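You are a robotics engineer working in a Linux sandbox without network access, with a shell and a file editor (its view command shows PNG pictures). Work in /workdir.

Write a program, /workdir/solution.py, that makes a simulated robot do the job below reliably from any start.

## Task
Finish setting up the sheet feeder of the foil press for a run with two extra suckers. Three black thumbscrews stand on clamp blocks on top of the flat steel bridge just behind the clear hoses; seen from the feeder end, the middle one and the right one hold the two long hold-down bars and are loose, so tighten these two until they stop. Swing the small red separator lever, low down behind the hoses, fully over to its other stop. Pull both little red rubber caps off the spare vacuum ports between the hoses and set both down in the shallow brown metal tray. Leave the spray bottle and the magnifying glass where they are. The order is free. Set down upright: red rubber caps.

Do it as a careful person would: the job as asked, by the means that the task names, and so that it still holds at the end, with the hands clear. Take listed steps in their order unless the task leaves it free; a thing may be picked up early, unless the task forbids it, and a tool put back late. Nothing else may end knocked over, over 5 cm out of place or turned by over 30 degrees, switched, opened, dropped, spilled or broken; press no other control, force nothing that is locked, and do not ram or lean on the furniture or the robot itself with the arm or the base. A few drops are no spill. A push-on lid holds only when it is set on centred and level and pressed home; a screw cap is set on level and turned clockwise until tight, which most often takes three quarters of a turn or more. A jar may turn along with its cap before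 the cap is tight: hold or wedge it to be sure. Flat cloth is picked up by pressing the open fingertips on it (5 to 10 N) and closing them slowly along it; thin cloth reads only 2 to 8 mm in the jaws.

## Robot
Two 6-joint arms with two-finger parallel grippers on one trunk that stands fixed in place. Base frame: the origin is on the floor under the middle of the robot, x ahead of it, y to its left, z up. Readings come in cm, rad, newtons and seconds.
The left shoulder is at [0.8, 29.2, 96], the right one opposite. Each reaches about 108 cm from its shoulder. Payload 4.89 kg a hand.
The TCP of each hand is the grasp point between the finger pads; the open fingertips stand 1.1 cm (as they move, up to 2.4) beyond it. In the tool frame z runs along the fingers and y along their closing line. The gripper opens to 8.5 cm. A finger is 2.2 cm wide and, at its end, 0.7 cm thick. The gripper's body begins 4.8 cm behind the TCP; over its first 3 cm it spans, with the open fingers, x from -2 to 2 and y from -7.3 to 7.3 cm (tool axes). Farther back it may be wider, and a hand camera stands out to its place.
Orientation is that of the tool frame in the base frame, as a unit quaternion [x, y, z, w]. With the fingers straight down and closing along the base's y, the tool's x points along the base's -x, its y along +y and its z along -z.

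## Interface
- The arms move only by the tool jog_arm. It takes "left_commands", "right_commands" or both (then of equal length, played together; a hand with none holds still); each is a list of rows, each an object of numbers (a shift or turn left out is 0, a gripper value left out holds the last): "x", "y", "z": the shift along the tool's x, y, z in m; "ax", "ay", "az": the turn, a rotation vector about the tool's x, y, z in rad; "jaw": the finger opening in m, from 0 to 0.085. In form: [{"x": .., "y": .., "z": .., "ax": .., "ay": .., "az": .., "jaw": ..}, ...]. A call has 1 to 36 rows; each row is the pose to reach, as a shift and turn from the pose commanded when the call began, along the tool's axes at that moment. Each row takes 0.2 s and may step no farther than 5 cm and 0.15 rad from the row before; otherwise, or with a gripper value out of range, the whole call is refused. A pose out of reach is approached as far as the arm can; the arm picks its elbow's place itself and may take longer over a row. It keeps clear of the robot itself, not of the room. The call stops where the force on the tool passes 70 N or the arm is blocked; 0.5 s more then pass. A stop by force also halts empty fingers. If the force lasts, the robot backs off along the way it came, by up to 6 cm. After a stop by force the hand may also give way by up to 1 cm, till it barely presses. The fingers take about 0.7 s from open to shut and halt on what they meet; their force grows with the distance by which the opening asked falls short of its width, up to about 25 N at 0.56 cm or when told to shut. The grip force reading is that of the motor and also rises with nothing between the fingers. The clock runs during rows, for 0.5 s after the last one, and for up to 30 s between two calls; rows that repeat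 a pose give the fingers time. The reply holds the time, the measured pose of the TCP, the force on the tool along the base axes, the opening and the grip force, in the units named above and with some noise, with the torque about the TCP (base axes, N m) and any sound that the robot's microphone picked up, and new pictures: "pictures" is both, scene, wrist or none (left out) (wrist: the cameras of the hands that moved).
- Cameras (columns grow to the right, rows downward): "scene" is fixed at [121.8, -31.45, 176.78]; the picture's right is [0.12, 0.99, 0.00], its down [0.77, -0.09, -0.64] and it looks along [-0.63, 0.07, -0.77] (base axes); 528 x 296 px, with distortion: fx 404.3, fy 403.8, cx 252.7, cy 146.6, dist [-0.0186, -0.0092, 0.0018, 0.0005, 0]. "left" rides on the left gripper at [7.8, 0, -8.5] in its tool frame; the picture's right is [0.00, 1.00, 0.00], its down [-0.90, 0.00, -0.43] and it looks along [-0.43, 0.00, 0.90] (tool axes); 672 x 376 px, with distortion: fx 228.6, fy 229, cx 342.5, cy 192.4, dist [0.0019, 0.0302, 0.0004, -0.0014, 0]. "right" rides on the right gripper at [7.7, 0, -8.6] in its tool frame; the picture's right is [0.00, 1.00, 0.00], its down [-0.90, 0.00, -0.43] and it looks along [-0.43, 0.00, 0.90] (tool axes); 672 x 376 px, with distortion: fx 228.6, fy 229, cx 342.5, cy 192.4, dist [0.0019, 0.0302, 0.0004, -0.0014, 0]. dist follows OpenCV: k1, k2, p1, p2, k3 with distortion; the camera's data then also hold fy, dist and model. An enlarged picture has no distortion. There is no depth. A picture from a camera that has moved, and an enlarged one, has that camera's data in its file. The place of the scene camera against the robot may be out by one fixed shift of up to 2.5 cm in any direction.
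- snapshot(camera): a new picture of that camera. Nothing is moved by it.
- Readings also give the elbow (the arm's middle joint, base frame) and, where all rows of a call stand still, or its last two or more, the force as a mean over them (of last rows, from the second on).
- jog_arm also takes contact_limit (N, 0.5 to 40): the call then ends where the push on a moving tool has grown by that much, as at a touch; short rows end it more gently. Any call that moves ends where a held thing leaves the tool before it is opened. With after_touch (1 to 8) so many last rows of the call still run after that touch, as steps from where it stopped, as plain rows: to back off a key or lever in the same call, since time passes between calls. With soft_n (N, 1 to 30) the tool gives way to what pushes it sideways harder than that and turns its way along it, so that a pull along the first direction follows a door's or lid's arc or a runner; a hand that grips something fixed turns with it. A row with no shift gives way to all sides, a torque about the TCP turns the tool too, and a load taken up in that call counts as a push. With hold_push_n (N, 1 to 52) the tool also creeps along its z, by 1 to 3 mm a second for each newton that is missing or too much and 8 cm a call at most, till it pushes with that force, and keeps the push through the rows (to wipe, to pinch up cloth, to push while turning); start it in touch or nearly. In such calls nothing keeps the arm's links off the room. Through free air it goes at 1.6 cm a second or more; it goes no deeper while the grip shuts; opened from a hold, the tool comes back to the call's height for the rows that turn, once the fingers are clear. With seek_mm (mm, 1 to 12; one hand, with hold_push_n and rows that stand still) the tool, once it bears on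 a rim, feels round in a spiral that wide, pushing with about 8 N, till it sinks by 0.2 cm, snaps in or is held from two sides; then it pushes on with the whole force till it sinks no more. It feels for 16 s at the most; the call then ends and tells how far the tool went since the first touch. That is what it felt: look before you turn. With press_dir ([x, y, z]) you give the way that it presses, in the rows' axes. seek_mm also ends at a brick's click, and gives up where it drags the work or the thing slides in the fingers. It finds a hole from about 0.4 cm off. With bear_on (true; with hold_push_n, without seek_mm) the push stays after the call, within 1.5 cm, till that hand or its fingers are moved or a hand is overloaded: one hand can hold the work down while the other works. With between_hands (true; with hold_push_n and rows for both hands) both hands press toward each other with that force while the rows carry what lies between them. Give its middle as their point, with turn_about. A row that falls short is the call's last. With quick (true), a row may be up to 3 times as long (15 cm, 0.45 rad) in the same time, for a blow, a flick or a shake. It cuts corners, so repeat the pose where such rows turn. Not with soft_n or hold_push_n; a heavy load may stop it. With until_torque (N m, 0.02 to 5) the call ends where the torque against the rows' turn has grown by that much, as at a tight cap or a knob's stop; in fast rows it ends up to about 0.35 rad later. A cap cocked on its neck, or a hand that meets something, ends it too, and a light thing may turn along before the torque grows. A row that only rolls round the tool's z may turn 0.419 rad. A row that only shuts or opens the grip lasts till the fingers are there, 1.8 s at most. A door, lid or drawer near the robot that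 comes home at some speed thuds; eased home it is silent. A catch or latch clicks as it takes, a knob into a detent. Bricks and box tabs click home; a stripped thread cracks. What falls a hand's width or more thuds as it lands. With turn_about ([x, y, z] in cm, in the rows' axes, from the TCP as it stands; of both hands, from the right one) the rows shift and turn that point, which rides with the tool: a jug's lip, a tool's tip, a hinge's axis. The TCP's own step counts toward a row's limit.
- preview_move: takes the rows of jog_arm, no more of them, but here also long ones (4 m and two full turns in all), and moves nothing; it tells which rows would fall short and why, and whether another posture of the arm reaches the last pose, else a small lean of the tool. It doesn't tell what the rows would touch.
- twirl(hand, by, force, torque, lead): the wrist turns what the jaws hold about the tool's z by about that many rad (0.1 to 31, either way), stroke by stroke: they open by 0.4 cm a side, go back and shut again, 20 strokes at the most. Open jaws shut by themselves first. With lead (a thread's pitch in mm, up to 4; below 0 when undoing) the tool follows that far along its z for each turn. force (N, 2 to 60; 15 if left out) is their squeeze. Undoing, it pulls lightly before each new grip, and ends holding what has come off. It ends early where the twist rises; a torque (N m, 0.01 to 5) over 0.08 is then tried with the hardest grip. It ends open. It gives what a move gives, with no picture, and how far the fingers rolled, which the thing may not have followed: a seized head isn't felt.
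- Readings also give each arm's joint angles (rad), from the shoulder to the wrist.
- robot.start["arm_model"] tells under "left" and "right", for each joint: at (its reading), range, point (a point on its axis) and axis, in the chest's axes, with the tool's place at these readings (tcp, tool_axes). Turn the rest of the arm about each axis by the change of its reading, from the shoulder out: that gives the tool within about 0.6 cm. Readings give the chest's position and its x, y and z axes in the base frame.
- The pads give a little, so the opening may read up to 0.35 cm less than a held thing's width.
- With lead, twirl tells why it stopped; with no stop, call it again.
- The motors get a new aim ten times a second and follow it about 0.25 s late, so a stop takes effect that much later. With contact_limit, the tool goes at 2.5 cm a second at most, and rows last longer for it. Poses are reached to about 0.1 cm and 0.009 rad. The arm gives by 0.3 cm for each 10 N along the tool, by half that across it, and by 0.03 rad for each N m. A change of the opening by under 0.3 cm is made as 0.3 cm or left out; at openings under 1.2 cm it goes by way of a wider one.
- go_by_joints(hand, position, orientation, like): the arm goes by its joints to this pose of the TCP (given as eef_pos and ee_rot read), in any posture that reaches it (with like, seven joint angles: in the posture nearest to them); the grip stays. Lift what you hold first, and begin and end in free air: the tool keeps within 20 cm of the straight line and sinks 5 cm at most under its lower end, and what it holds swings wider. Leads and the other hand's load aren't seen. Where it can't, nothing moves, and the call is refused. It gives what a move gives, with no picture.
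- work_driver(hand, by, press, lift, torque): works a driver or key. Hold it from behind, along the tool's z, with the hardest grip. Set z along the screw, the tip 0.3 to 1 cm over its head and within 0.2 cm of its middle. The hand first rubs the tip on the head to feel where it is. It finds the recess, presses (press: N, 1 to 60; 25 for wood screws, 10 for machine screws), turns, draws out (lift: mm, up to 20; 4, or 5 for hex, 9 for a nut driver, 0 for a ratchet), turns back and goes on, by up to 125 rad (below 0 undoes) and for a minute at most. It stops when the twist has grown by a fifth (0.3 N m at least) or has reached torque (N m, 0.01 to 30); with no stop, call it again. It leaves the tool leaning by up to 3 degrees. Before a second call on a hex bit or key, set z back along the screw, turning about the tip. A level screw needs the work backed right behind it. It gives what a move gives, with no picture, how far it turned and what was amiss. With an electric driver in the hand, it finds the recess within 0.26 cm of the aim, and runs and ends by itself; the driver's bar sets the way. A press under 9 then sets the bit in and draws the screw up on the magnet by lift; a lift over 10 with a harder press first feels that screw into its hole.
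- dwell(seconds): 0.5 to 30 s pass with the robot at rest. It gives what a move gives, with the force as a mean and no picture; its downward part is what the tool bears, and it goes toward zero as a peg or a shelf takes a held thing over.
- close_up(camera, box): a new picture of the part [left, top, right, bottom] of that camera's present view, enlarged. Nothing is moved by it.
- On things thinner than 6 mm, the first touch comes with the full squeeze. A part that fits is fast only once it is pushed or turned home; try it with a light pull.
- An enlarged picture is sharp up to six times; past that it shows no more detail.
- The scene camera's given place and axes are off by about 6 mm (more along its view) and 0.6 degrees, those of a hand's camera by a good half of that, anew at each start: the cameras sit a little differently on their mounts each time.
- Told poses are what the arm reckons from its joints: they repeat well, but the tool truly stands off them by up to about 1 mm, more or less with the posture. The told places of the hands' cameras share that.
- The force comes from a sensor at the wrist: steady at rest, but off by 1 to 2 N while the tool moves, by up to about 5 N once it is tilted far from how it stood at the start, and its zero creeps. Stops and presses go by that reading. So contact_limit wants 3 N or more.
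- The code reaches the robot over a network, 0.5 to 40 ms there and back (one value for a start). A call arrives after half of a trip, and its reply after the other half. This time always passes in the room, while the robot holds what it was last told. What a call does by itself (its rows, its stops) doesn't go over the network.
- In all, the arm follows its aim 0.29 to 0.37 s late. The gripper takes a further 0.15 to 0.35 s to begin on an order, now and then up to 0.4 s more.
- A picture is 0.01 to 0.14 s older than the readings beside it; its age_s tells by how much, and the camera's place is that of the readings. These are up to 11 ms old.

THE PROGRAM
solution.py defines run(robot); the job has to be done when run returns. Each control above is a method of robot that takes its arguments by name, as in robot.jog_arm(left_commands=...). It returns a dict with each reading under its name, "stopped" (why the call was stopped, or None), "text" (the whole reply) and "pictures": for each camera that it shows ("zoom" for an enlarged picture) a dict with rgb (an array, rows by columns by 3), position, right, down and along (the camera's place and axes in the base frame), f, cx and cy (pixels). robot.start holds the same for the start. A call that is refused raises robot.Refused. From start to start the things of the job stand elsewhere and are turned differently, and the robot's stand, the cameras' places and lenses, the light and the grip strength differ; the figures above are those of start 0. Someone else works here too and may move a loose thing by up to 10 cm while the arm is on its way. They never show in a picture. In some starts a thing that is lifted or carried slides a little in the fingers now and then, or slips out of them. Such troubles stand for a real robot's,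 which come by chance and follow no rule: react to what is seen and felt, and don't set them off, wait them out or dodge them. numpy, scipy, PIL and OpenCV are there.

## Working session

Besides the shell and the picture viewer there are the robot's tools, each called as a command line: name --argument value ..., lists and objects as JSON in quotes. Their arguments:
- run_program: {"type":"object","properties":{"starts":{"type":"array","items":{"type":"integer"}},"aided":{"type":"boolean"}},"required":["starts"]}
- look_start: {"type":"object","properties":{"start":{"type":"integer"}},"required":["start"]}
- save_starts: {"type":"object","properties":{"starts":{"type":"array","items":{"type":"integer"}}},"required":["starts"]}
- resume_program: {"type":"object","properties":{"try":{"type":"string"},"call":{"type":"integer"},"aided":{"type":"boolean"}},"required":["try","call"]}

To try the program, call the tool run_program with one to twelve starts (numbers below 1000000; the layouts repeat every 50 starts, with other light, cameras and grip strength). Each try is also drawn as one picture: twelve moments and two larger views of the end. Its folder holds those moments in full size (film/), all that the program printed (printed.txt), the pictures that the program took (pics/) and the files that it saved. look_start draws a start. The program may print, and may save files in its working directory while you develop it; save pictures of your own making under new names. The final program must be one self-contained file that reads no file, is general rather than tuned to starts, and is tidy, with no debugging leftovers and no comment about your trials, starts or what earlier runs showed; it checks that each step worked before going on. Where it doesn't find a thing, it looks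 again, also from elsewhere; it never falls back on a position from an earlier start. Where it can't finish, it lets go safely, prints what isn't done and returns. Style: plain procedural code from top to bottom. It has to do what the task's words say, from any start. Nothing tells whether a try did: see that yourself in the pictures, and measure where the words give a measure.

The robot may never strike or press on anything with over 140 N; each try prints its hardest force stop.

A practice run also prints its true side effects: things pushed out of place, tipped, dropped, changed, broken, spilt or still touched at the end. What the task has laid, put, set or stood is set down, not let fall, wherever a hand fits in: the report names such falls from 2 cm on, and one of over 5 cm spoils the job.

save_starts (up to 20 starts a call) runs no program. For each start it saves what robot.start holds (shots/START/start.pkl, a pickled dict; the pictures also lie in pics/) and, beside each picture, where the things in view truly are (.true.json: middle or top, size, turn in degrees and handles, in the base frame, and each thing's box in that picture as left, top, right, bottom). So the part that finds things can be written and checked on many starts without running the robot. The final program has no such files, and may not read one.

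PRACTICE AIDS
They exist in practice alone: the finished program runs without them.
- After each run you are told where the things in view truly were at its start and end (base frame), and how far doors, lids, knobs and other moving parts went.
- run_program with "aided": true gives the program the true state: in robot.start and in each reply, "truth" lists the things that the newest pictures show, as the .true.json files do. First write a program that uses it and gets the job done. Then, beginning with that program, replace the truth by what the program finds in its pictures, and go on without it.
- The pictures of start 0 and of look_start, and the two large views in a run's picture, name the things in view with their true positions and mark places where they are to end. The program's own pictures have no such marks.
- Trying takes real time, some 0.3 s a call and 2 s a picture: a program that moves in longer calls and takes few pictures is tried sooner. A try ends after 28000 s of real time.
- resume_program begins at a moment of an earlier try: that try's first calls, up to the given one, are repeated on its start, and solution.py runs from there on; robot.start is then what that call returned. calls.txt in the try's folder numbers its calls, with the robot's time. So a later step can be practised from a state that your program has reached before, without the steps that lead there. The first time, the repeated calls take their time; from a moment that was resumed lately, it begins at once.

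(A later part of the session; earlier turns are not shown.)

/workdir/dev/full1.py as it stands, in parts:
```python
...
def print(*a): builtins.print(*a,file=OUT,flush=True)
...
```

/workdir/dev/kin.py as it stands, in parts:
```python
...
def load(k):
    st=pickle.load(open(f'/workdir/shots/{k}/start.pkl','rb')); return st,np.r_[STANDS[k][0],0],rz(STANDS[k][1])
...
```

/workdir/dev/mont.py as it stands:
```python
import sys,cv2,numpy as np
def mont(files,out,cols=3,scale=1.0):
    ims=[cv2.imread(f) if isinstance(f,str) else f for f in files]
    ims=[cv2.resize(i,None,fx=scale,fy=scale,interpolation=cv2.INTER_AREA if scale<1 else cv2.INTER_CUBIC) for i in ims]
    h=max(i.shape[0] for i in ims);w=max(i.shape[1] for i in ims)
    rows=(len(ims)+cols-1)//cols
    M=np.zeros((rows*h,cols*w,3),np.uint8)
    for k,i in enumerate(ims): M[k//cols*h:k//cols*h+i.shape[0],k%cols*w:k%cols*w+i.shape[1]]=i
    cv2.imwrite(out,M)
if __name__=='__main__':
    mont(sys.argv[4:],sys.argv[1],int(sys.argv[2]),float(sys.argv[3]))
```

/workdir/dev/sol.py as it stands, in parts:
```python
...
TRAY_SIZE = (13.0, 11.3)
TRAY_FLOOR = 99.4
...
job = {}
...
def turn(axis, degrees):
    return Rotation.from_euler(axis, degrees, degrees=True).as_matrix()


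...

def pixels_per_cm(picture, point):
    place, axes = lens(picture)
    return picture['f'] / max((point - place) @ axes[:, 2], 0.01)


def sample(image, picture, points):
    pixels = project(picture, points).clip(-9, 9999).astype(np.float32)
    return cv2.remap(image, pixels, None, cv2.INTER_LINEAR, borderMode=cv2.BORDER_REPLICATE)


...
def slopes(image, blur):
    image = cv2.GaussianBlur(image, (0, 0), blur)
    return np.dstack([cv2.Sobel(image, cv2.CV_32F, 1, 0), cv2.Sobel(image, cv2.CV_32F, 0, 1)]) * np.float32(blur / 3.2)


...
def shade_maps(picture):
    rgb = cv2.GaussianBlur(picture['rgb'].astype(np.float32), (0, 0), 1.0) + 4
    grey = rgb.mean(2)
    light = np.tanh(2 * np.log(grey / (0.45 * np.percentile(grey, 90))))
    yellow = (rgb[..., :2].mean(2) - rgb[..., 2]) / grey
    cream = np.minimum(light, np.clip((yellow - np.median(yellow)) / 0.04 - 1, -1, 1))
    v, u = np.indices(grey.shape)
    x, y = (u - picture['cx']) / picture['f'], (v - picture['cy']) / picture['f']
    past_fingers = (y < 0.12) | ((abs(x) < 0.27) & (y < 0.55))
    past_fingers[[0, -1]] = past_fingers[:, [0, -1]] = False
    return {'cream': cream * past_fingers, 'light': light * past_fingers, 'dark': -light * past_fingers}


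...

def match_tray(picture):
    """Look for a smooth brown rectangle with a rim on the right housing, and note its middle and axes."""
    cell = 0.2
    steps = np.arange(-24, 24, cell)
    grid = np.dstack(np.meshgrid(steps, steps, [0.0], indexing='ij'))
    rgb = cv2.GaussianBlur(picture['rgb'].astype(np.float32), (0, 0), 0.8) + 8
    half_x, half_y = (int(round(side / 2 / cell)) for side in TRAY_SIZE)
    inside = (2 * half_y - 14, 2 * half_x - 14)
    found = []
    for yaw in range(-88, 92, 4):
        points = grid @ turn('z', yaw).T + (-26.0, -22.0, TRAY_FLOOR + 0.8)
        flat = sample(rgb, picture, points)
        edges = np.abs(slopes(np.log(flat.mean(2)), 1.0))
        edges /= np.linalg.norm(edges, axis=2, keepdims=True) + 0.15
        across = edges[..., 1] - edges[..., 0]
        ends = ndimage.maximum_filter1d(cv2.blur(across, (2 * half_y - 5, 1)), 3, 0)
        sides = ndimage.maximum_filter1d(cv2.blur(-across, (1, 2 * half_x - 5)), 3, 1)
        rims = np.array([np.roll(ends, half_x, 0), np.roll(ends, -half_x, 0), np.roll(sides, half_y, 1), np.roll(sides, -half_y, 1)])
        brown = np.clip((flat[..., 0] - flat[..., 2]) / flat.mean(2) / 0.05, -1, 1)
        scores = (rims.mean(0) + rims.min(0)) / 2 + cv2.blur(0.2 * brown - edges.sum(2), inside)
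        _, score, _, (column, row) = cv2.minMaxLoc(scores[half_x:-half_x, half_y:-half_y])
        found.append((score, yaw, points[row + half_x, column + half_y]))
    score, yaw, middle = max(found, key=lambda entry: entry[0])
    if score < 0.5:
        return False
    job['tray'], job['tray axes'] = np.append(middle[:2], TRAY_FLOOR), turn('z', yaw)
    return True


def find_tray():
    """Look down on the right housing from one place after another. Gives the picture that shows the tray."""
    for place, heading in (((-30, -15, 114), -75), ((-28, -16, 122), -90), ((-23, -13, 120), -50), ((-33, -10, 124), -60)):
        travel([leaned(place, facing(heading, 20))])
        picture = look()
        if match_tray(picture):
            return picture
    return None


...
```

```bash
cd /workdir; ls runs/012_start321 | head; cut -c1-170 runs/012_start321/log.txt | grep -v "^tighten  \|^measure" | sed -n '3,200p'
```

```text
calls.txt
film
film.png
keep.pkl
log.txt
pics
printed.txt
solution.py
                     t7.1 [ 31.95 -41.9  137.92] F [ 0.3  0.5 -0.1] T [-0.08  0.06 -0.01] w 8.51 0.1
find_press           t11.0 [ 45.07  29.99 138.03] F [ 0.  -0.1  0.1] T [0.05 0.02 0.01] w 8.51 0.0
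  > match_press (True, array([67.25, 67.59,  0.  ]), 44.5) 2.3s
find_press           t16.3 [-23.99   4.   127.99] F [-0.2 -0.5  0.1] T [ 0.06 -0.05  0.01] w 8.51 0.1
  > match_press (True, array([66.34, 66.56,  0.  ]), 44.5) 1.7s
  > match_outline sight/measure_parts at [-15.6    4.75  98.2 ] #0 0.56 off [0.76 0.24] 0.1s
  > match_outline sight/measure_parts at [-15.6  11.9  98.2] #0 0.64 off [0.57 0.22] 0.1s
  > adjust (array([66.27, 67.52, -0.08]), 44.66, array([-0.  ,  0.04, -0.02]), array([-0.02, -0.  ,  0.01])) 0.1s
  > match_outline sight/measure_parts at [-15.6    4.76  98.2 ] #0 0.70 off [-0.02 -0.16] 0.0s
  > match_outline sight/measure_parts at [-8.6 -0.7 91.1] #3 0.73 off [-0.11 -0.16] 0.8s
  > match_outline sight/measure_parts at [-0.    0.   97.15] #0 0.62 off [-0.03 -0.05] 0.0s
  > match_outline sight/measure_parts at [ 0.  10.5 97.1] #0 0.71 off [ 0.   -0.16] 0.1s
  > adjust (array([66.12, 67.44,  0.05]), 44.69, array([-0.  ,  0.04, -0.06]), array([-0.06,  0.11,  0.12])) 0.2s
  > match_outline sight/measure_parts at [-8.62 -0.73 91.1 ] #2 0.73 off [ 0.13 -0.57] 0.8s
  > match_outline sight/measure_parts at [ 0.03  0.01 97.17] #0 0.73 off [ 0.09 -0.53] 0.0s
  > match_outline sight/measure_parts at [-0.02 10.5  97.08] #0 0.75 off [ 0.1  -0.49] 0.0s
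  > adjust (array([66.5 , 67.32,  0.15]), 44.64, array([-0.28,  0.19, -0.05]), array([-0.17, -0.01,  0.1 ])) 0.3s
  > match_outline sight/measure_parts at [-8.6  -0.74 91.09] #2 0.72 off [-0.02  0.02] 0.9s
  > match_outline sight/measure_parts at [ 0.02  0.01 97.17] #0 0.81 off [0.06 0.06] 0.1s
  > match_outline sight/measure_parts at [-0.03 10.49 97.07] #0 0.68 off [0.   0.04] 0.0s
  > adjust (array([66.49, 67.33,  0.15]), 44.77, array([-0.35,  0.14, -0.06]), array([-0.24,  0.12, -0.  ])) 0.3s
                     t39.4 [  1.03   9.02 111.99] F [-0.4 -0.4  0.4] T [ 0.07 -0.01  0.01] w 3.4 0.0
sight_from/tighten   t41.1 [ -0.03  10.55 103.7 ] F [ 0.4 -0.4  0.1] T [0.07 0.06 0.02] w 3.4 0.0
  > match_outline sight/sight_from/tighten at [-0.02 10.5  97.07] #0 0.49 off [0.05 0.11] 0.1s
  > adjust (array([66.48, 67.33,  0.13]), 44.83, array([-0.38,  0.01,  0.  ]), array([-0.44,  0.18, -0.02])) 0.4s
grip/tighten         t47.8 [-0.01 10.43 98.68] F [ 1.  -1.   0.5] T [0.08 0.09 0.04] w 2.12 41.9
knob_stroke/tighten  t52.8 [-0.02 10.44 98.68] F [ 0.6 -2.8  0.5] T [0.01 0.16 0.02] w 2.12 41.5
  > knob_stroke None 0.0s
grip/tighten         t54.1 [ 0.   10.52 98.7 ] F [0.4 0.1 0.6] T [0.01 0.06 0.01] w 3.37 0.0
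grip/tighten         t57.3 [-0.01 10.4  98.71] F [-0.5 -3.3  0.6] T [ 0.23 -0.09  0.01] w 2.12 41.8
knob_stroke/tighten  t61.4 [-0.03 10.42 98.71] F [ 0.1 -0.6  0.5] T [ 0.01  0.11 -0.01] w 2.12 41.7 stopped in row 18 (left hand): the torque grew by the amount asked; th
knob_stroke/tighten  t63.1 [-0.04 10.44 98.71] F [-0.8 -2.6  0.1] T [-0.03  0.07  0.52] w 2.16 42.1
  > knob_stroke 26.113586824286315 0.0s
grip/tighten         t64.7 [-0.03 10.45 98.71] F [-0.2 -0.2  0.3] T [ 0.06 -0.01  0.01] w 3.4 0.1
grip/tighten         t68.1 [-0.04 10.42 98.73] F [ 0.2 -1.8 -0.1] T [ 0.11 -0.06  0.01] w 2.12 41.9
knob_stroke/tighten  t69.1 [-0.03 10.42 98.72] F [ 0.1 -1.1  0.8] T [-0.08  0.09 -0.01] w 2.16 41.9 stopped in row 3 (left hand): the torque grew by the amount asked; the
knob_stroke/tighten  t70.8 [-0.01 10.42 98.72] F [ 0.  -3.8  0.6] T [ 0.1  -0.03  0.44] w 2.16 41.1
  > knob_stroke -0.2472305894613029 0.0s
grip/tighten         t72.3 [ 0.04 10.52 98.74] F [-0.6 -0.3  0.3] T [ 0.08 -0.08  0.03] w 3.44 0.1
grip/tighten         t74.4 [ 0.04 10.51 98.74] F [ 0.1 -0.3 -0.1] T [0.08 0.04 0.01] w 3.44 0.0
sight_from/tighten   t77.9 [ -0.01   0.01 103.77] F [-0.1 -0.1  0.3] T [ 0.04 -0.01  0.03] w 3.4 0.1
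  > match_outline sight/sight_from/tighten at [ 0.01  0.01 97.18] #0 0.49 off [0.03 0.05] 0.1s
  > adjust (array([66.48, 67.32,  0.11]), 44.76, array([-0.38, -0.04,  0.02]), array([-0.51,  0.17,  0.05])) 0.6s
grip/tighten         t84.7 [ 0.01 -0.07 98.76] F [-2.  -2.5  1.6] T [-0.28  0.17  0.01] w 2.16 41.8
knob_stroke/tighten  t89.6 [ 0.04 -0.06 98.75] F [-0.8 -3.3  0.6] T [ 0.   -0.17  0.02] w 2.16 41.5
  > knob_stroke None 0.0s
grip/tighten         t91.1 [ 0.04  0.05 98.72] F [-0.4 -0.1  0. ] T [ 0.02 -0.04  0.02] w 3.44 0.1
grip/tighten         t94.4 [-0.03 -0.05 98.81] F [-1.3 -2.3  0.8] T [-0.29  0.26  0.  ] w 2.16 41.5
knob_stroke/tighten  t98.3 [-0.02 -0.02 98.81] F [-0.9 -0.4  0.4] T [ 0.09 -0.08  0.01] w 2.16 41.2 stopped in row 18 (left hand): the torque grew by the amount asked; th
knob_stroke/tighten  t100.1 [-0.02 -0.   98.81] F [-0.2 -0.1  0.1] T [-0.01  0.01  0.39] w 2.2 41.9
  > knob_stroke 25.638651912698627 0.0s
grip/tighten         t101.6 [-0.02 -0.   98.8 ] F [0.2 0.1 0.2] T [0.01 0.03 0.  ] w 3.44 0.0
grip/tighten         t105.0 [-0.04 -0.04 98.8 ] F [-0.5 -1.6  0.9] T [-0.25  0.25  0.  ] w 2.16 42.1
knob_stroke/tighten  t106.0 [-0.03 -0.04 98.8 ] F [ 0.1 -0.8  0.5] T [-0.16  0.24 -0.02] w 2.2 41.7 stopped in row 3 (left hand): the torque grew by the amount asked; the
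knob_stroke/tighten  t107.7 [-0.04 -0.02 98.8 ] F [-0.6 -3.   0.2] T [ 0.01 -0.01  0.29] w 2.16 41.7
  > knob_stroke 0.23622700316266432 0.0s
grip/tighten         t109.3 [-0.04  0.07 98.79] F [0.3 0.1 0.4] T [-0.01  0.05  0.  ] w 3.44 0.1
grip/tighten         t111.3 [-0.04  0.07 98.78] F [ 0.1 -0.3 -0.1] T [0.06 0.01 0.  ] w 3.44 0.0
swing_lever          t115.0 [ -0.98  -0.95 103.01] F [0.6 0.1 0.4] T [ 0.01  0.12 -0.02] w 2.03 0.0
sight_from/swing_lever t116.9 [ -5.92  -0.2  100.89] F [-0.   0.3  0.3] T [0.02 0.02 0.03] w 2.03 0.0
  > match_outline sight/sight_from/swing_lever at [-8.58 -0.71 91.09] #2 0.69 off [ 0.02 -0.05] 0.8s
  > adjust (array([66.48, 67.32,  0.15]), 44.78, array([-0.39,  0.01, -0.01]), array([-0.45,  0.19,  0.05])) 0.4s
swing_lever          t121.9 [-7.64 -0.3  96.98] F [-0.1 -0.   0.2] T [ 0.05 -0.01  0.05] w 2.03 0.2
swing_lever          t127.2 [-5.36 -0.17 96.38] F [-0.9  0.6  1.6] T [0.03 0.01 0.04] w 2.03 0.0 heard: click stopped in row 24 (left hand): the force on the tool changed
swing_lever          t128.7 [-5.87 -0.2  98.88] F [-0.2  0.2 -0.3] T [-0.02 -0.01  0.  ] w 2.03 0.1
sight_from/swing_lever t129.8 [ -5.9  -0.2 100.8] F [-0.9  0.3 -0.6] T [-0.02 -0.11  0.03] w 2.03 0.1
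  > match_outline sight/sight_from/swing_lever at [-8.58 -0.72 91.08] #22 0.75 off [-0.02  0.  ] 0.7s
  > adjust (array([66.48, 67.32,  0.15]), 44.78, array([-0.38,  0.01, -0.01]), array([-0.45,  0.18,  0.05])) 0.4s
swing_lever          t135.9 [ -9.97  -0.11 117.99] F [-0.1 -0.4  0.1] T [ 0.08 -0.02  0.01] w 2.03 0.0
                     t138.7 [-21.97  -0.13 118.09] F [-0.1 -0.1  0.2] T [ 0.04 -0.03  0.01] w 2.03 0.0
find_tray/move_cap   t142.0 [-30.01 -15.03 114.01] F [-0.3  0.4 -0.1] T [-0.01 -0.01  0.01] w 2.03 0.0
  > match_tray (True, array([-30.4, -21. ,  99.4]), 0.0) 1.7s
pull_cap/move_cap    t147.5 [-27.     4.03 113.94] F [-0.5  0.8  0.2] T [-0.11 -0.06 -0.11] w 1.73 0.0
pull_cap/move_cap    t149.4 [-23.99   4.76 102.83] F [-0.4  1.6 -0.5] T [-0.17 -0.1  -0.3 ] w 1.73 0.0
sight_from/pull_cap  t150.6 [-21.     4.75 100.32] F [-0.6  1.3 -0.1] T [-0.16 -0.06 -0.26] w 1.73 0.2
  > match_outline sight/sight_from/pull_cap at [-15.59   4.78  98.18] #0 0.67 off [-0.03 -0.06] 0.1s
  > adjust (array([66.48, 67.32,  0.14]), 44.78, array([-0.37,  0.03, -0.01]), array([-0.42,  0.16,  0.04])) 0.8s
pull_cap/move_cap    t153.4 [-20.38   4.77 100.26] F [-0.9  1.7 -0.5] T [-0.17 -0.13 -0.31] w 1.73 0.1
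pull_cap/move_cap    t155.9 [-16.98   4.79  99.71] F [-0.6  1.6 -0.5] T [-0.18 -0.09 -0.31] w 1.73 0.1
grip/pull_cap/move_cap t157.5 [-16.98   4.77  99.7 ] F [-1.1  1.3 -0.5] T [-0.21 -0.14 -0.37] w 1.04 41.8 heard: pop
pull_cap/move_cap    t160.0 [-17.5    4.76 101.14] F [-0.9  1.8 -0.6] T [-0.17 -0.14 -0.33] w 1.04 42.1
pull_cap/move_cap    t161.9 [-23.48   4.76 101.16] F [-0.1  1.9 -0.4] T [-0.16 -0.06 -0.36] w 1.04 41.7
set_cap_down/move_cap t165.7 [-28.37 -20.99 105.2 ] F [-0.1 -0.   0.7] T [ 0.06 -0.01  0.02] w 1.04 41.9
  > match_tray (False, array([-30.4, -21. ,  99.4]), 0.0) 1.6s
rise/set_cap_down    t169.3 [-28.26 -20.95 112.02] F [-0.6 -0.2 -0.2] T [ 0.07 -0.08  0.03] w 1.04 41.4
find_tray/set_cap_down t170.7 [-29.91 -15.02 114.01] F [-0.8 -0.   0. ] T [ 0.03 -0.1   0.06] w 1.04 41.8
  > match_tray (True, array([-30.4, -20.6,  99.4]), 0.0) 1.2s
set_cap_down/move_cap t175.6 [-28.37 -19.86 103.11] F [-1.1  0.4  0. ] T [ 0.01 -0.08  0.16] w 1.04 42.3
set_cap_down/move_cap t178.7 [-28.42 -19.82 102.18] F [-0.4  0.1  1. ] T [ 0.04 -0.01  0.09] w 1.04 41.9 stopped in row 13 (left hand): the force on the tool changed by a
grip/set_cap_down/move_cap t180.4 [-28.42 -19.82 102.18] F [-0.7  0.1 -0.3] T [ 0.02 -0.01  0.09] w 2.2 0.0
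set_cap_down/move_cap t181.7 [-28.41 -19.79 105.16] F [-1.   0.3 -0.6] T [-0.04 -0.07  0.1 ] w 2.2 0.1
  > match_outline stands_at/move_cap at [-28.4  -20.6  100.12] #0 0.71 off [-0.06 -0.11] 0.1s
rise/move_cap        t183.9 [-28.4  -19.8  110.02] F [-1.  -0.1 -0.5] T [ 0.02 -0.04  0.09] w 2.2 0.1
find_tray/move_cap   t185.6 [-30.01 -15.03 114.1 ] F [-0.4 -0.3  0.1] T [ 0.07 -0.04  0.02] w 2.2 0.0
  > match_tray (True, array([-30.4, -21. ,  99.4]), 0.0) 1.1s
pull_cap/move_cap    t190.6 [-26.96   4.01 114.05] F [-0.4  0.3  0.3] T [-0.06 -0.06 -0.06] w 1.8 0.1
pull_cap/move_cap    t192.8 [-23.53   9.58 102.97] F [ 0.2  1.8 -0.3] T [-0.18 -0.04 -0.33] w 1.8 0.1
sight_from/pull_cap  t193.9 [-20.73  10.44 100.41] F [-0.1  1.6  0. ] T [-0.16 -0.04 -0.28] w 1.8 0.0
  > match_outline sight/sight_from/pull_cap at [-15.6  11.9  98.2] #0 0.72 off [-0.02 -0.09] 0.0s
  > adjust (array([66.49, 67.32,  0.12]), 44.71, array([-0.37,  0.03,  0.01]), array([-0.4 ,  0.16,  0.03])) 0.5s
pull_cap/move_cap    t196.3 [-20.21  10.56 100.32] F [-0.1  1.6 -0.1] T [-0.18 -0.05 -0.31] w 1.8 0.0
pull_cap/move_cap    t198.9 [-16.93  11.6   99.75] F [-2.3  0.6  0.8] T [-0.15 -0.02 -0.3 ] w 1.8 0.2
grip/pull_cap/move_cap t200.6 [-16.88  11.54  99.75] F [-0.3 -2.5 -0.1] T [-0.14 -0.14 -0.27] w 1.08 41.6
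pull_cap/move_cap    t203.1 [-17.41  11.6  101.2 ] F [ 1.3  0.4 -2.8] T [-0.17 -0.07 -0.36] w 1.08 42.1 heard: pop
pull_cap/move_cap    t205.1 [-23.06   9.86 101.28] F [-0.   1.7 -0.2] T [-0.16 -0.02 -0.32] w 1.08 41.4
set_cap_down/move_cap t209.2 [-32.39 -21.01 105.24] F [-0.4  0.4  0. ] T [-0.02 -0.02  0.03] w 1.08 42.1
  > match_tray (False, array([-30.4, -21. ,  99.4]), 0.0) 1.6s
rise/set_cap_down    t212.8 [-32.37 -20.99 112.03] F [-0.6  0.2  0.2] T [ 0.01 -0.08  0.04] w 1.08 42.1
find_tray/set_cap_down t214.2 [-29.91 -15.   114.  ] F [-0.5  0.6  0.2] T [-0.03 -0.04  0.05] w 1.08 41.3
  > match_tray (True, array([-30.4, -20.8,  99.4]), 0.0) 1.1s
set_cap_down/move_cap t218.9 [-32.41 -19.97 103.07] F [-0.8  0.2 -0.3] T [ 0.01 -0.02  0.09] w 1.08 41.8
set_cap_down/move_cap t221.9 [-32.42 -19.95 102.12] F [-0.4  0.1  0.9] T [0.04 0.01 0.09] w 1.08 41.5 stopped in row 12 (left hand): the force on the tool changed by as m
grip/set_cap_down/move_cap t223.5 [-32.42 -19.95 102.12] F [-0.7 -0.  -0.4] T [ 0.03 -0.01  0.11] w 2.23 0.1
set_cap_down/move_cap t224.8 [-32.41 -19.95 105.1 ] F [-0.8  0.5 -0.7] T [-0.05 -0.02  0.09] w 2.23 0.1
  > match_outline stands_at/move_cap at [-32.4  -20.8  100.12] #0 0.74 off [-0.02 -0.14] 0.1s
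rise/move_cap        t227.0 [-32.41 -19.95 110.06] F [-1.1  0.4 -0.8] T [-0.08 -0.07  0.12] w 2.23 0.1
let_go               t229.1 [-32.38 -19.97 126.04] F [-0.9  0.2 -0.8] T [-0.01 -0.04  0.11] w 2.23 0.1
```

```bash
cd /workdir/dev; cat > k.py <<'EOF'
import pickle,glob,sys,numpy as np,cv2
from mont import mont
np.set_printoptions(precision=2,suppress=True,linewidth=200)
def keeps(pat):
    for d in sorted(glob.glob('/workdir/runs/'+pat)):
        yield d.split('/')[-1],pickle.load(open(d+'/keep.pkl','rb'))
if __name__=='__main__':
    ims=[]
    for s,(K,LOG,o,F) in keeps(sys.argv[1]):
        for i,k in enumerate(K):
            if any(k[0].startswith(w) for w in sys.argv[2].split(',')):
                im=np.ascontiguousarray(k[1]['rgb'][:,:,::-1]); cv2.putText(im,f'{s[9:]} {i}',(5,25),0,.9,(0,255,0),2); ims.append(im)
    mont(ims,'/tmp/m.png',int(sys.argv[3]),float(sys.argv[4]))
EOF
python k.py '012_*' look/set_cap,look/find_tray/move 4 0.6
```

```text
(no output)
```

View /tmp/m.png

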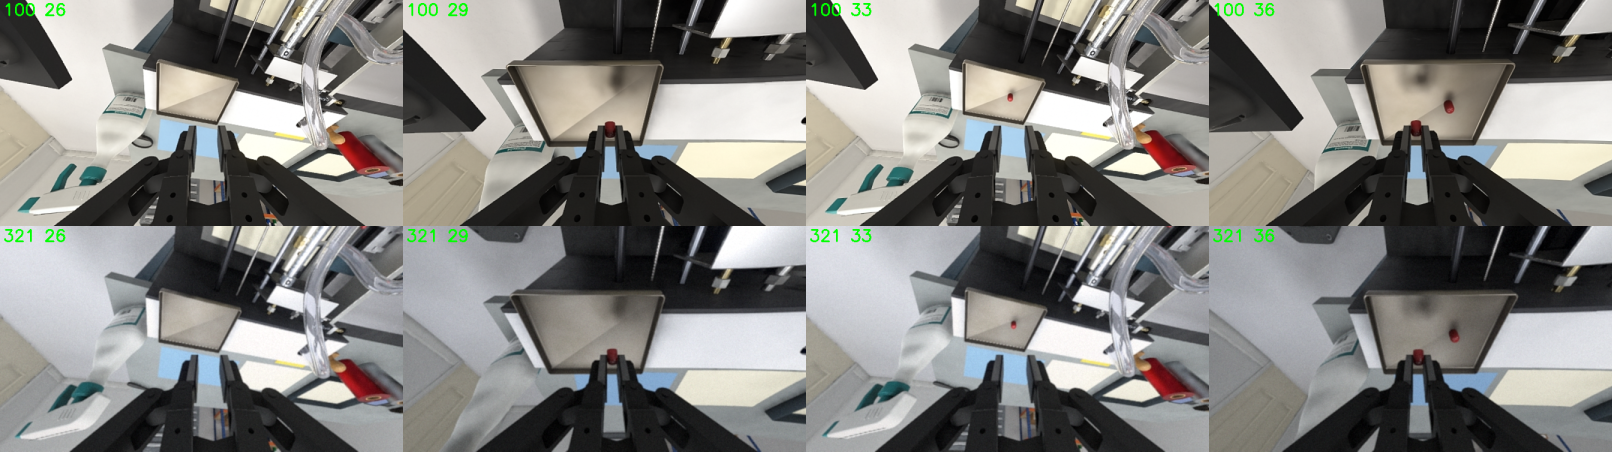

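```bash
cd /workdir/dev; python - <<'EOF'
s=open('sol.py').read()
old=s[s.index("def match_tray(picture):"):s.index("def find_tray():")]
new='''def match_tray(picture):
    """Look for a smooth brown rectangle with a rim on the right housing, and note its middle and axes."""
    cell = 0.2
    steps = np.arange(-24, 24, cell)
    grid = np.dstack(np.meshgrid(steps, steps, [0.0], indexing='ij'))
    rgb = cv2.GaussianBlur(picture['rgb'].astype(np.float32), (0, 0), 0.8) + 8
    x, y = view_angles(picture)
    past_fingers = np.float32((y < 0.0) | (abs(x) > 0.12 + 0.9 * y))
    half_x, half_y = (int(round(side / 2 / cell)) for side in TRAY_SIZE)

    def mean_over(values, box):
        return cv2.blur(values * seen, box) / np.maximum(cv2.blur(seen, box), 0.5)

    found = []
    for yaw in range(-88, 92, 4):
        points = grid @ turn('z', yaw).T + (-26.0, -22.0, TRAY_FLOOR + 0.8)
        flat, seen = sample(rgb, picture, points), sample(past_fingers, picture, points)
        edges = np.abs(slopes(np.log(flat.mean(2)), 1.0))
        edges /= np.linalg.norm(edges, axis=2, keepdims=True) + 0.15
        across = edges[..., 1] - edges[..., 0]
        ends = ndimage.maximum_filter1d(mean_over(across, (2 * half_y - 5, 1)), 3, 0)
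        sides = ndimage.maximum_filter1d(mean_over(-across, (1, 2 * half_x - 5)), 3, 1)
        rims = np.array([np.roll(ends, half_x, 0), np.roll(ends, -half_x, 0), np.roll(sides, half_y, 1), np.roll(sides, -half_y, 1)])
        brown = np.clip((flat[..., 0] - flat[..., 2]) / flat.mean(2) / 0.05, -1, 1)
        scores = (rims.mean(0) + rims.min(0)) / 2 + mean_over(0.2 * brown - edges.sum(2), (2 * half_y - 14, 2 * half_x - 14))
        _, score, _, (column, row) = cv2.minMaxLoc(scores[half_x:-half_x, half_y:-half_y])
        found.append((score, yaw, points[row + half_x, column + half_y]))
    score, yaw, middle = max(found, key=lambda entry: entry[0])
    job['dbg']=found
    if score < 0.5:
        return False
    job['tray'], job['tray axes'] = np.append(middle[:2], TRAY_FLOOR), turn('z', yaw)
    return True


'''
s=s.replace(old,new)
s=s.replace('''    v, u = np.indices(grey.shape)
    x, y = (u - picture['cx']) / picture['f'], (v - picture['cy']) / picture['f']
''','''    x, y = view_angles(picture)
''')
s=s.replace('''def pixels_per_cm(''','''def view_angles(picture):
    """For each pixel, the tangents of its angles to the right of and below the camera's axis."""
    v, u = np.indices(picture['rgb'].shape[:2])
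    return (u - picture['cx']) / picture['f'], (v - picture['cy']) / picture['f']


def pixels_per_cm(''')
open('sol.py','w').write(s)
EOF
cat > t3.py <<'EOF'
from k import *
import sol
for s,(K,LOG,o,F) in keeps(sys.argv[1]):
    out=[]
    for k in K:
        if k[0].startswith(('look/set_cap','look/find_tray/move')):
            sol.job.update(origin=k[2],axes=k[3],mount=k[4]); sol.match_tray(k[1]); f=sol.job['dbg']; b=max(f,key=lambda e:e[0])
            w=max([e[0] for e in f if np.linalg.norm(e[2][:2]-[-30.6,-21.5])>2.5]+[0]); out.append(f'{b[0]:.2f}/{w:.2f} {b[2][0]+30.6:.1f},{b[2][1]+21.5:.1f},{b[1]}')
    print(s,*out,sep=' | ')
EOF
python t3.py '012_*'
```

```text
012_start100 | 0.75/0.18 -0.2,0.9,0 | 0.39/0.39 19.8,-9.7,8 | 0.70/0.14 -0.2,0.9,0 | 0.40/0.40 18.0,-9.7,8
012_start321 | 0.72/0.18 -0.2,0.5,0 | 0.34/0.34 20.0,-9.4,8 | 0.68/0.20 -0.2,0.5,0 | 0.35/0.35 17.8,-9.8,8
```

```bash
cd /workdir/dev; cat > t4.py <<'EOF'
from k import *
import sol
ims=[]
for s,(K,LOG,o,F) in keeps(sys.argv[1]):
    for k in K:
        if k[0].startswith(('look/set_cap')):
            sol.job.update(origin=k[2],axes=k[3],mount=k[4]); pic=k[1]
            X,Y=np.meshgrid(np.arange(-18,-42,-.05),np.arange(-10,-32,-.05),indexing='ij')
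            im=sol.sample(np.ascontiguousarray(pic['rgb'][:,:,::-1]),pic,np.dstack([X,Y,0*X+100.2]))
            cv2.rectangle(im,(int((21.5-5.65-10)*20),int((30.6-6.5-18)*20)),(int((21.5+5.65-10)*20),int((30.6+6.5-18)*20)),(0,255,0))
            ims.append(im)
mont(ims,'/tmp/m.png',4)
EOF
python t4.py '012_*'
```

```text
(no output)
```

View /tmp/m.png

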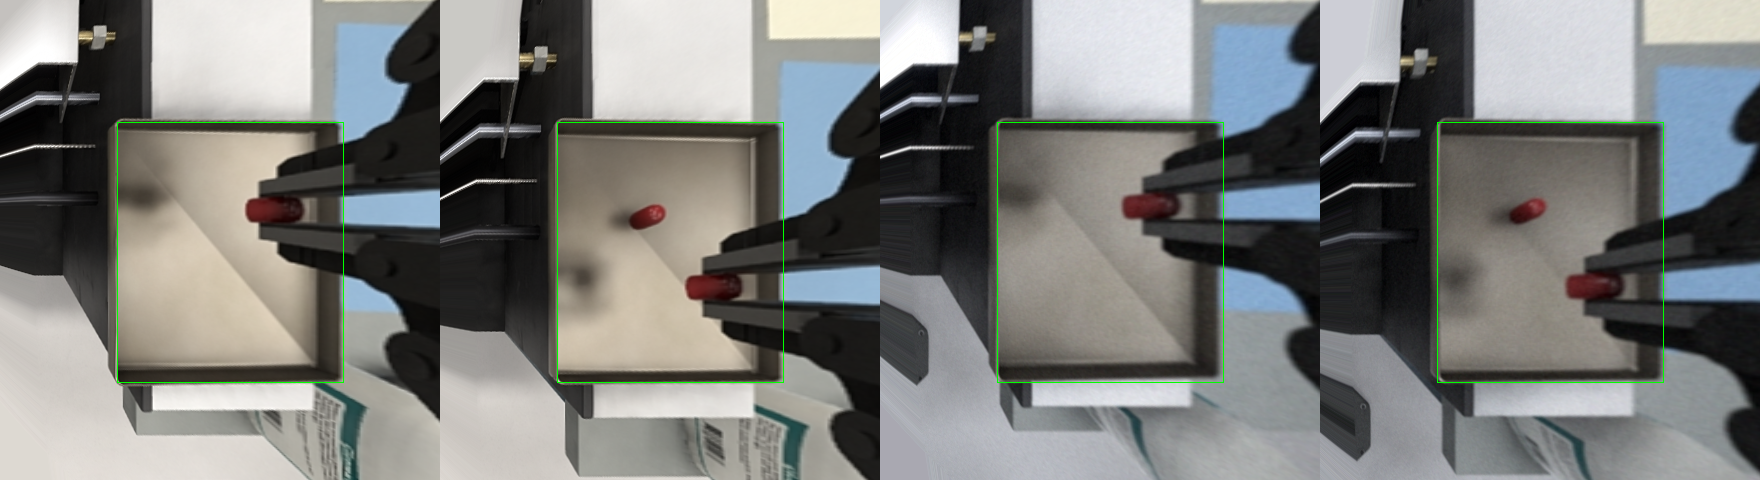

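```bash
cd /workdir/dev; cat > t5.py <<'EOF'
from k import *
from sol import *
for s,(K,LOG,o,F) in keeps(sys.argv[1]):
    for k in K:
        if k[0].startswith(('look/set_cap','look/find_tray/move')):
            job.update(origin=k[2],axes=k[3],mount=k[4]); picture=k[1]
            steps=np.arange(-8,8.01,.2); grid=np.dstack(np.meshgrid(steps,steps,[0.],indexing='ij'))+(-30.6,-21.5,100.2)
            rgb = cv2.GaussianBlur(picture['rgb'].astype(np.float32), (0, 0), 0.8) + 8
            x, y = view_angles(picture); seen=sample(np.float32((y < 0.0) | (abs(x) > 0.12 + 0.9 * y)),picture,grid)
            flat=sample(rgb,picture,grid); e=np.abs(slopes(np.log(flat.mean(2)),1.0)); e/=np.linalg.norm(e,axis=2,keepdims=True)+.15
            a=(e[...,1]-e[...,0])*seen
            py=-a[15:66].sum(0)/seen[15:66].sum(0).clip(25); px=a[:,15:66].sum(1)/seen[:,15:66].sum(1).clip(25)
            f=lambda v:''.join(str(int(min(9,max(0,q*10)))) for q in v)
            print(f(py),f(px),round(float((e.sum(2)*seen)[15:66,19:62].mean()),2))
print(' '*12+'^'+' '*55+'^')
EOF
python t5.py '012_*'
```

```text
000001211135777457775433211000000000000000000000000000000000000000157887762000000 000014674664100000000000000000000000000000000000000000000000000000136774665210000 0.18
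000000000000111101222222100000000000000000000000000000000000000000025776300000000 032002577657753100000000000000000000000000000000011110000000000000003687676421000 0.22
000001111135677457775433211000000000000000000000000000000000000000257877751000000 000014674664100000000000000000000000000000000000000010000000000000136774765210000 0.24
000000000001111101222111000000000000000000000000000000000000000000046787400000000 000013577388741000000001100000000000000000011210000111000000000000026655776300000 0.25
000001111134566446653222210000000000000000000000000000000000000000257777751000000 000002566154200000000000000000000000000000000000000000000000000000024672665310000 0.16
000000000000011110122221100000000000000000000000000000000000000000025776310000000 044301257855664210000000000000000000000000000000000000000000000000003676676421000 0.19
000000111135666446654222210000000000000000000000000000000000000000257777751000000 000002566254200000000000000000000000000000000011000000000000000000124672665310000 0.21
000000000001111102221000000000000000000000000000000000000000000000047877300000000 000012466578743210000011000000000000000010001111100011100000000001136655776300000 0.22
            ^                                                       ^
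```

```bash
cd /workdir/dev; sed -i 's/(abs(x) > 0.12 + 0.9 \* y))/(abs(x) > 0.12 + 2.2 * y * y))/; s/np.maximum(cv2.blur(seen, box), 0.5)/np.maximum(cv2.blur(seen, box), 0.35)/' sol.py; python t3.py '012_*'; cat sol.py hook.py > ../solution.py
```

```text
012_start100 | 0.76/0.22 -0.2,0.5,0 | 0.58/0.40 -0.2,0.5,0 | 0.71/0.18 -0.2,0.5,0 | 0.59/0.41 0.2,0.5,0
012_start321 | 0.74/0.19 0.2,0.5,0 | 0.58/0.35 -0.0,0.3,0 | 0.69/0.22 0.2,0.5,0 | 0.61/0.36 0.4,0.3,0
```

```bash
cd /workdir/dev; python - <<'EOF'
s=open('sol.py').read()
s=s.replace("""    job['dbg']=found
    if score < 0.5:
""","""    unmoved = 'tray' in job and np.linalg.norm((middle - job['tray'])[:2]) < 1.5
    if score < (0.42 if unmoved else 0.52):
""")
open('sol.py','w').write(s)
EOF
cat sol.py hook.py > ../solution.py
```

```text
(no output)
```

run_program --starts '[501,552,606,657,708,761,812,864,915,968,1020,1073]'

```text
start 501: the program ran to its end; ended at 203 s after 125 calls; force stops 0; side effects: none; picture: runs/013_start501/film.png
truly, at the start (base frame, cm): near left bar thumbscrew middle [55.6, 71.1, 96.8], turned to 60.0 degrees (shut 0.0, open 120.0); red separator lever middle [57.6, 56.9, 92.6], turned to 0.0 degrees (shut 0.0, open 40.0); near right bar thumbscrew middle [63.0, 63.7, 96.9], turned to 60.0 degrees (shut 0.0, open 120.0); right red port cap middle [48.6, 56.1, 98.2], turned -46.0 degrees; shallow parts tray top [56.6, 26.9, 99.4], turned -45.0 degrees; left red port cap middle [43.6, 61.1, 98.2], turned -46.0 degrees; spray bottle middle [52.6, 7.8, 101.5], turned 48.0 degrees; magnifying glass middle [67.9, -5.6, 88.9], turned -40.0 degrees; spray bottle trigger middle [50.1, 5.0, 110.5], turned to -0.0 degrees (shut 0.0, open 20.0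); middle sucker hose middle [48.0, 59.0, 102.2]; right sucker hose middle [55.4, 51.4, 101.6]; left sucker hose middle [41.1, 66.0, 101.2]; main vacuum hose middle [66.0, 45.6, 101.3]; sucker carriage middle [48.5, 57.9, 90.2], slid to -0.0 (shut 0.0, open 5.0); sucker bar middle [49.2, 56.6, 89.8], slid to -0.02 (shut 0.0, open 0.8); shallow parts tray middle [56.6, 26.9, 99.7], turned -45.0 degrees
truly, at the end (base frame, cm): near left bar thumbscrew middle [55.6, 71.1, 96.8], turned to 0.0 degrees (shut 0.0, open 120.0); red separator lever middle [58.3, 57.6, 92.2], turned to 40.0 degrees (shut 0.0, open 40.0); near right bar thumbscrew middle [63.0, 63.7, 96.9], turned to 0.0 degrees (shut 0.0, open 120.0); right red port cap middle [57.6, 28.7, 100.2], turned -135.0 degrees; shallow parts tray top [56.6, 26.9, 99.4], turned -45.0 degrees; left red port cap middle [55.0, 26.3, 100.2], turned -154.0 degrees; spray bottle middle [52.6, 7.8, 101.5], turned 48.0 degrees; magnifying glass middle [67.9, -5.6, 88.9], turned -40.0 degrees; shallow parts tray middle [56.6, 26.9, 99.7], turned -45.0 degrees; spray bottle trigger middle [50.1, 5.0, 110.5], turned to -0.0 degrees (shut 0.0, open 20.0); main vacuum hose middle [66.0, 45.6, 101.3]; right sucker hose middle [55.4, 51.4, 101.6]; air blast knob middle [76.2, 36.9, 94.2], turned to 0.0 degrees (shut -120.0, open 120.0); middle sucker hose middle [48.0, 59.0, 102.2]; ruler middle [72.8, 23.4, 88.1], turned 44.0 degrees; sheet gap knob middle [74.4, 51.5, 97.3], turned to 0.0 degrees (shut 0.0, open 180.0)
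truly, parts that move: near left bar thumbscrew turns from 0 (shut) to 120 (open) degrees: 60 at the start, -0 to 60 on the way, 0 at the end; red separator lever turns from 0 (shut) to 40 (open) degrees: 0 at the start, 0 to 40 on the way, 40 at the end; near right bar thumbscrew turns from 0 (shut) to 120 (open) degrees: 60 at the start, -0 to 60.3 on the way, 0 at the end; spray bottle trigger turns from 0 (shut) to 20 (open) degrees: -0 at the start, -0 to -0 on the way, -0 at the end; sucker carriage slides from 0 (shut) to 50 (open) mm: -0 at the start, -0 to -0 on the way, -0 at the end; sucker bar slides from 0 (shut) to 8 (open) mm: -0.2 at the start, -0.2 to -0.2 on the way, -0.2 at the end; pile table slides from 0 (shut) to -100 (open) mm: -0 at the start, -0 to -0 on the way, -0 at the end; middle strap thumbscrew turns from 0 (shut) to 120 (open) degrees: 0 at the start, 0 to 0 on the way, 0 at the end
All done.

start 552: the program ran to its end; ended at 202 s after 125 calls; force stops 0; side effects: none; picture: runs/013_start552/film.png
truly, at the start (base frame, cm): near left bar thumbscrew middle [55.6, 71.1, 96.8], turned to 60.0 degrees (shut 0.0, open 120.0); red separator lever middle [57.6, 56.9, 92.6], turned to 0.0 degrees (shut 0.0, open 40.0); near right bar thumbscrew middle [63.0, 63.7, 96.9], turned to 60.0 degrees (shut 0.0, open 120.0); right red port cap middle [48.6, 56.1, 98.2], turned -46.0 degrees; shallow parts tray top [56.6, 26.9, 99.4], turned -45.0 degrees; left red port cap middle [43.6, 61.1, 98.2], turned -46.0 degrees; spray bottle middle [58.3, 9.6, 101.5], turned 123.0 degrees; magnifying glass middle [67.9, -5.6, 88.9], turned -40.0 degrees; spray bottle trigger middle [60.3, 6.6, 110.5], turned to -0.0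 degrees (shut 0.0, open 20.0); blue suction knob middle [35.5, 88.0, 107.2], turned to 0.0 degrees (shut -120.0, open 120.0); grey sensor cable middle [40.0, 75.2, 99.1]; left sucker hose middle [41.1, 66.0, 101.2]; shallow parts tray middle [56.6, 26.9, 99.7], turned -45.0 degrees; spare clamp thumbscrew middle [46.9, 79.8, 96.9], turned to 0.0 degrees (shut 0.0, open 120.0); spare bridge clamp middle [47.5, 79.7, 94.2], slid to 0.0 (shut 0.0, open 2.0); middle sucker hose middle [48.0, 59.0, 102.2]
truly, at the end (base frame, cm): near left bar thumbscrew middle [55.6, 71.1, 96.8], turned to -0.0 degrees (shut 0.0, open 120.0); red separator lever middle [58.3, 57.6, 92.2], turned to 40.0 degrees (shut 0.0, open 40.0); near right bar thumbscrew middle [63.0, 63.7, 96.9], turned to -0.0 degrees (shut 0.0, open 120.0); right red port cap middle [57.6, 28.4, 100.2], turned -135.0 degrees; shallow parts tray top [56.6, 26.9, 99.4], turned -45.0 degrees; left red port cap middle [55.2, 26.0, 100.2], turned -149.0 degrees; spray bottle middle [58.3, 9.6, 101.5], turned 123.0 degrees; magnifying glass middle [67.9, -5.6, 88.9], turned -40.0 degrees; spray bottle trigger middle [60.3, 6.6, 110.5], turned to -0.0 degrees (shut 0.0, open 20.0); shallow parts tray middle [56.6, 26.9, 99.7], turned -45.0 degrees; main vacuum hose middle [66.0, 45.6, 101.3]; right sucker hose middle [55.4, 51.4, 101.6]; air blast knob middle [76.2, 36.9, 94.2], turned to 0.0 degrees (shut -120.0, open 120.0); middle sucker hose middle [48.0, 59.0, 102.2]; ruler middle [72.8, 23.4, 88.1], turned 44.0 degrees; sheet gap knob middle [74.4, 51.5, 97.3], turned to 0.0 degrees (shut 0.0, open 180.0)
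truly, parts that move: near left bar thumbscrew turns from 0 (shut) to 120 (open) degrees: 60 at the start, -0 to 60 on the way, -0 at the end; red separator lever turns from 0 (shut) to 40 (open) degrees: 0 at the start, 0 to 40 on the way, 40 at the end; near right bar thumbscrew turns from 0 (shut) to 120 (open) degrees: 60 at the start, -0 to 60 on the way, -0 at the end; spray bottle trigger turns from 0 (shut) to 20 (open) degrees: -0 at the start, -0 to -0 on the way, -0 at the end; blue suction knob turns from -120 (shut) to 120 (open) degrees: 0 at the start, 0 to 0 on the way, 0 at the end; spare clamp thumbscrew turns from 0 (shut) to 120 (open) degrees: 0 at the start, 0 to 0 on the way, 0 at the end; spare bridge clamp slides from 0 (shut) to 20 (open) mm: 0 at the start, 0 to 0 on the way, 0 at the end; sucker carriage slides from 0 (shut) to 50 (open) mm: -0 at the start, -0 to -0 on the way, -0 at the end
All done.

start 606: the program ran to its end; ended at 207 s after 125 calls; force stops 0; side effects: none; picture: runs/013_start606/film.png
truly, at the start (base frame, cm): near left bar thumbscrew middle [62.7, 71.1, 96.8], turned to 60.0 degrees (shut 0.0, open 120.0); red separator lever middle [64.7, 56.9, 92.6], turned to 0.0 degrees (shut 0.0, open 40.0); near right bar thumbscrew middle [70.1, 63.7, 96.9], turned to 60.0 degrees (shut 0.0, open 120.0); right red port cap middle [55.7, 56.1, 98.2], turned -46.0 degrees; shallow parts tray top [63.6, 26.9, 99.4], turned -45.0 degrees; left red port cap middle [50.7, 61.1, 98.2], turned -46.0 degrees; spray bottle middle [61.6, 6.6, 101.5], turned 15.0 degrees; magnifying glass middle [75.0, -5.7, 88.9], turned -40.0 degrees; spray bottle trigger middle [58.0, 5.6, 110.5], turned to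 -0.0 degrees (shut 0.0, open 20.0); middle sucker hose middle [55.1, 59.0, 102.2]; left sucker hose middle [48.2, 66.0, 101.2]; right sucker hose middle [62.5, 51.4, 101.6]; grey sensor cable middle [47.1, 75.2, 99.1]; shallow parts tray middle [63.6, 26.9, 99.7], turned -45.0 degrees; main vacuum hose middle [73.1, 45.6, 101.3]; sucker carriage middle [55.6, 57.9, 90.2], slid to -0.0 (shut 0.0, open 5.0)
truly, at the end (base frame, cm): near left bar thumbscrew middle [62.7, 71.1, 96.8], turned to 0.0 degrees (shut 0.0, open 120.0); red separator lever middle [65.4, 57.6, 92.2], turned to 40.0 degrees (shut 0.0, open 40.0); near right bar thumbscrew middle [70.1, 63.7, 96.9], turned to 0.0 degrees (shut 0.0, open 120.0); right red port cap middle [65.0, 28.5, 100.2], turned -134.0 degrees; shallow parts tray top [63.6, 26.9, 99.4], turned -45.0 degrees; left red port cap middle [62.4, 25.4, 100.2], turned -156.0 degrees; spray bottle middle [61.6, 6.6, 101.5], turned 15.0 degrees; magnifying glass middle [75.0, -5.7, 88.9], turned -40.0 degrees; spray bottle trigger middle [58.0, 5.6, 110.5], turned to -0.0 degrees (shut 0.0, open 20.0); shallow parts tray middle [63.7, 26.9, 99.7], turned -45.0 degrees; main vacuum hose middle [73.1, 45.6, 101.3]; right sucker hose middle [62.5, 51.4, 101.6]; middle sucker hose middle [55.1, 59.0, 102.2]; ruler middle [79.9, 23.3, 88.1], turned 44.0 degrees; sheet gap knob middle [81.5, 51.5, 97.3], turned to 0.0 degrees (shut 0.0, open 180.0)
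truly, parts that move: near left bar thumbscrew turns from 0 (shut) to 120 (open) degrees: 60 at the start, -0 to 60 on the way, 0 at the end; red separator lever turns from 0 (shut) to 40 (open) degrees: 0 at the start, 0 to 40 on the way, 40 at the end; near right bar thumbscrew turns from 0 (shut) to 120 (open) degrees: 60 at the start, -0 to 60.1 on the way, 0 at the end; spray bottle trigger turns from 0 (shut) to 20 (open) degrees: -0 at the start, -0 to -0 on the way, -0 at the end; sucker carriage slides from 0 (shut) to 50 (open) mm: -0 at the start, -0 to -0 on the way, -0 at the end; sucker bar slides from 0 (shut) to 8 (open) mm: -0.2 at the start, -0.2 to -0.2 on the way, -0.2 at the end; pile table slides from 0 (shut) to -100 (open) mm: -0 at the start, -0 to -0 on the way, -0 at the end; middle strap thumbscrew turns from 0 (shut) to 120 (open) degrees: 0 at the start, 0 to 0 on the way, 0 at the end
All done.

start 657: the program ran to its end; ended at 217 s after 128 calls; force stops 0; side effects: none; picture: runs/013_start657/film.png
truly, at the start (base frame, cm): near left bar thumbscrew middle [55.6, 71.1, 96.8], turned to 60.0 degrees (shut 0.0, open 120.0); red separator lever middle [57.6, 56.9, 92.6], turned to 0.0 degrees (shut 0.0, open 40.0); near right bar thumbscrew middle [63.0, 63.7, 96.9], turned to 60.0 degrees (shut 0.0, open 120.0); right red port cap middle [48.6, 56.1, 98.2], turned -46.0 degrees; shallow parts tray top [56.6, 26.9, 99.4], turned -45.0 degrees; left red port cap middle [43.6, 61.1, 98.2], turned -46.0 degrees; spray bottle middle [50.6, 10.5, 101.5], turned 30.0 degrees; magnifying glass middle [67.9, -5.7, 88.9], turned -40.0 degrees; spray bottle trigger middle [47.4, 8.7, 110.5], turned to -0.0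 degrees (shut 0.0, open 20.0); blue suction knob middle [35.5, 87.9, 107.2], turned to 0.0 degrees (shut -120.0, open 120.0); grey sensor cable middle [40.1, 75.2, 99.1]; shallow parts tray middle [56.6, 26.9, 99.7], turned -45.0 degrees; left sucker hose middle [41.1, 66.0, 101.2]; spare clamp thumbscrew middle [47.0, 79.8, 96.9], turned to 0.0 degrees (shut 0.0, open 120.0); spare bridge clamp middle [47.6, 79.7, 94.2], slid to 0.0 (shut 0.0, open 2.0); middle sucker hose middle [48.0, 59.0, 102.2]
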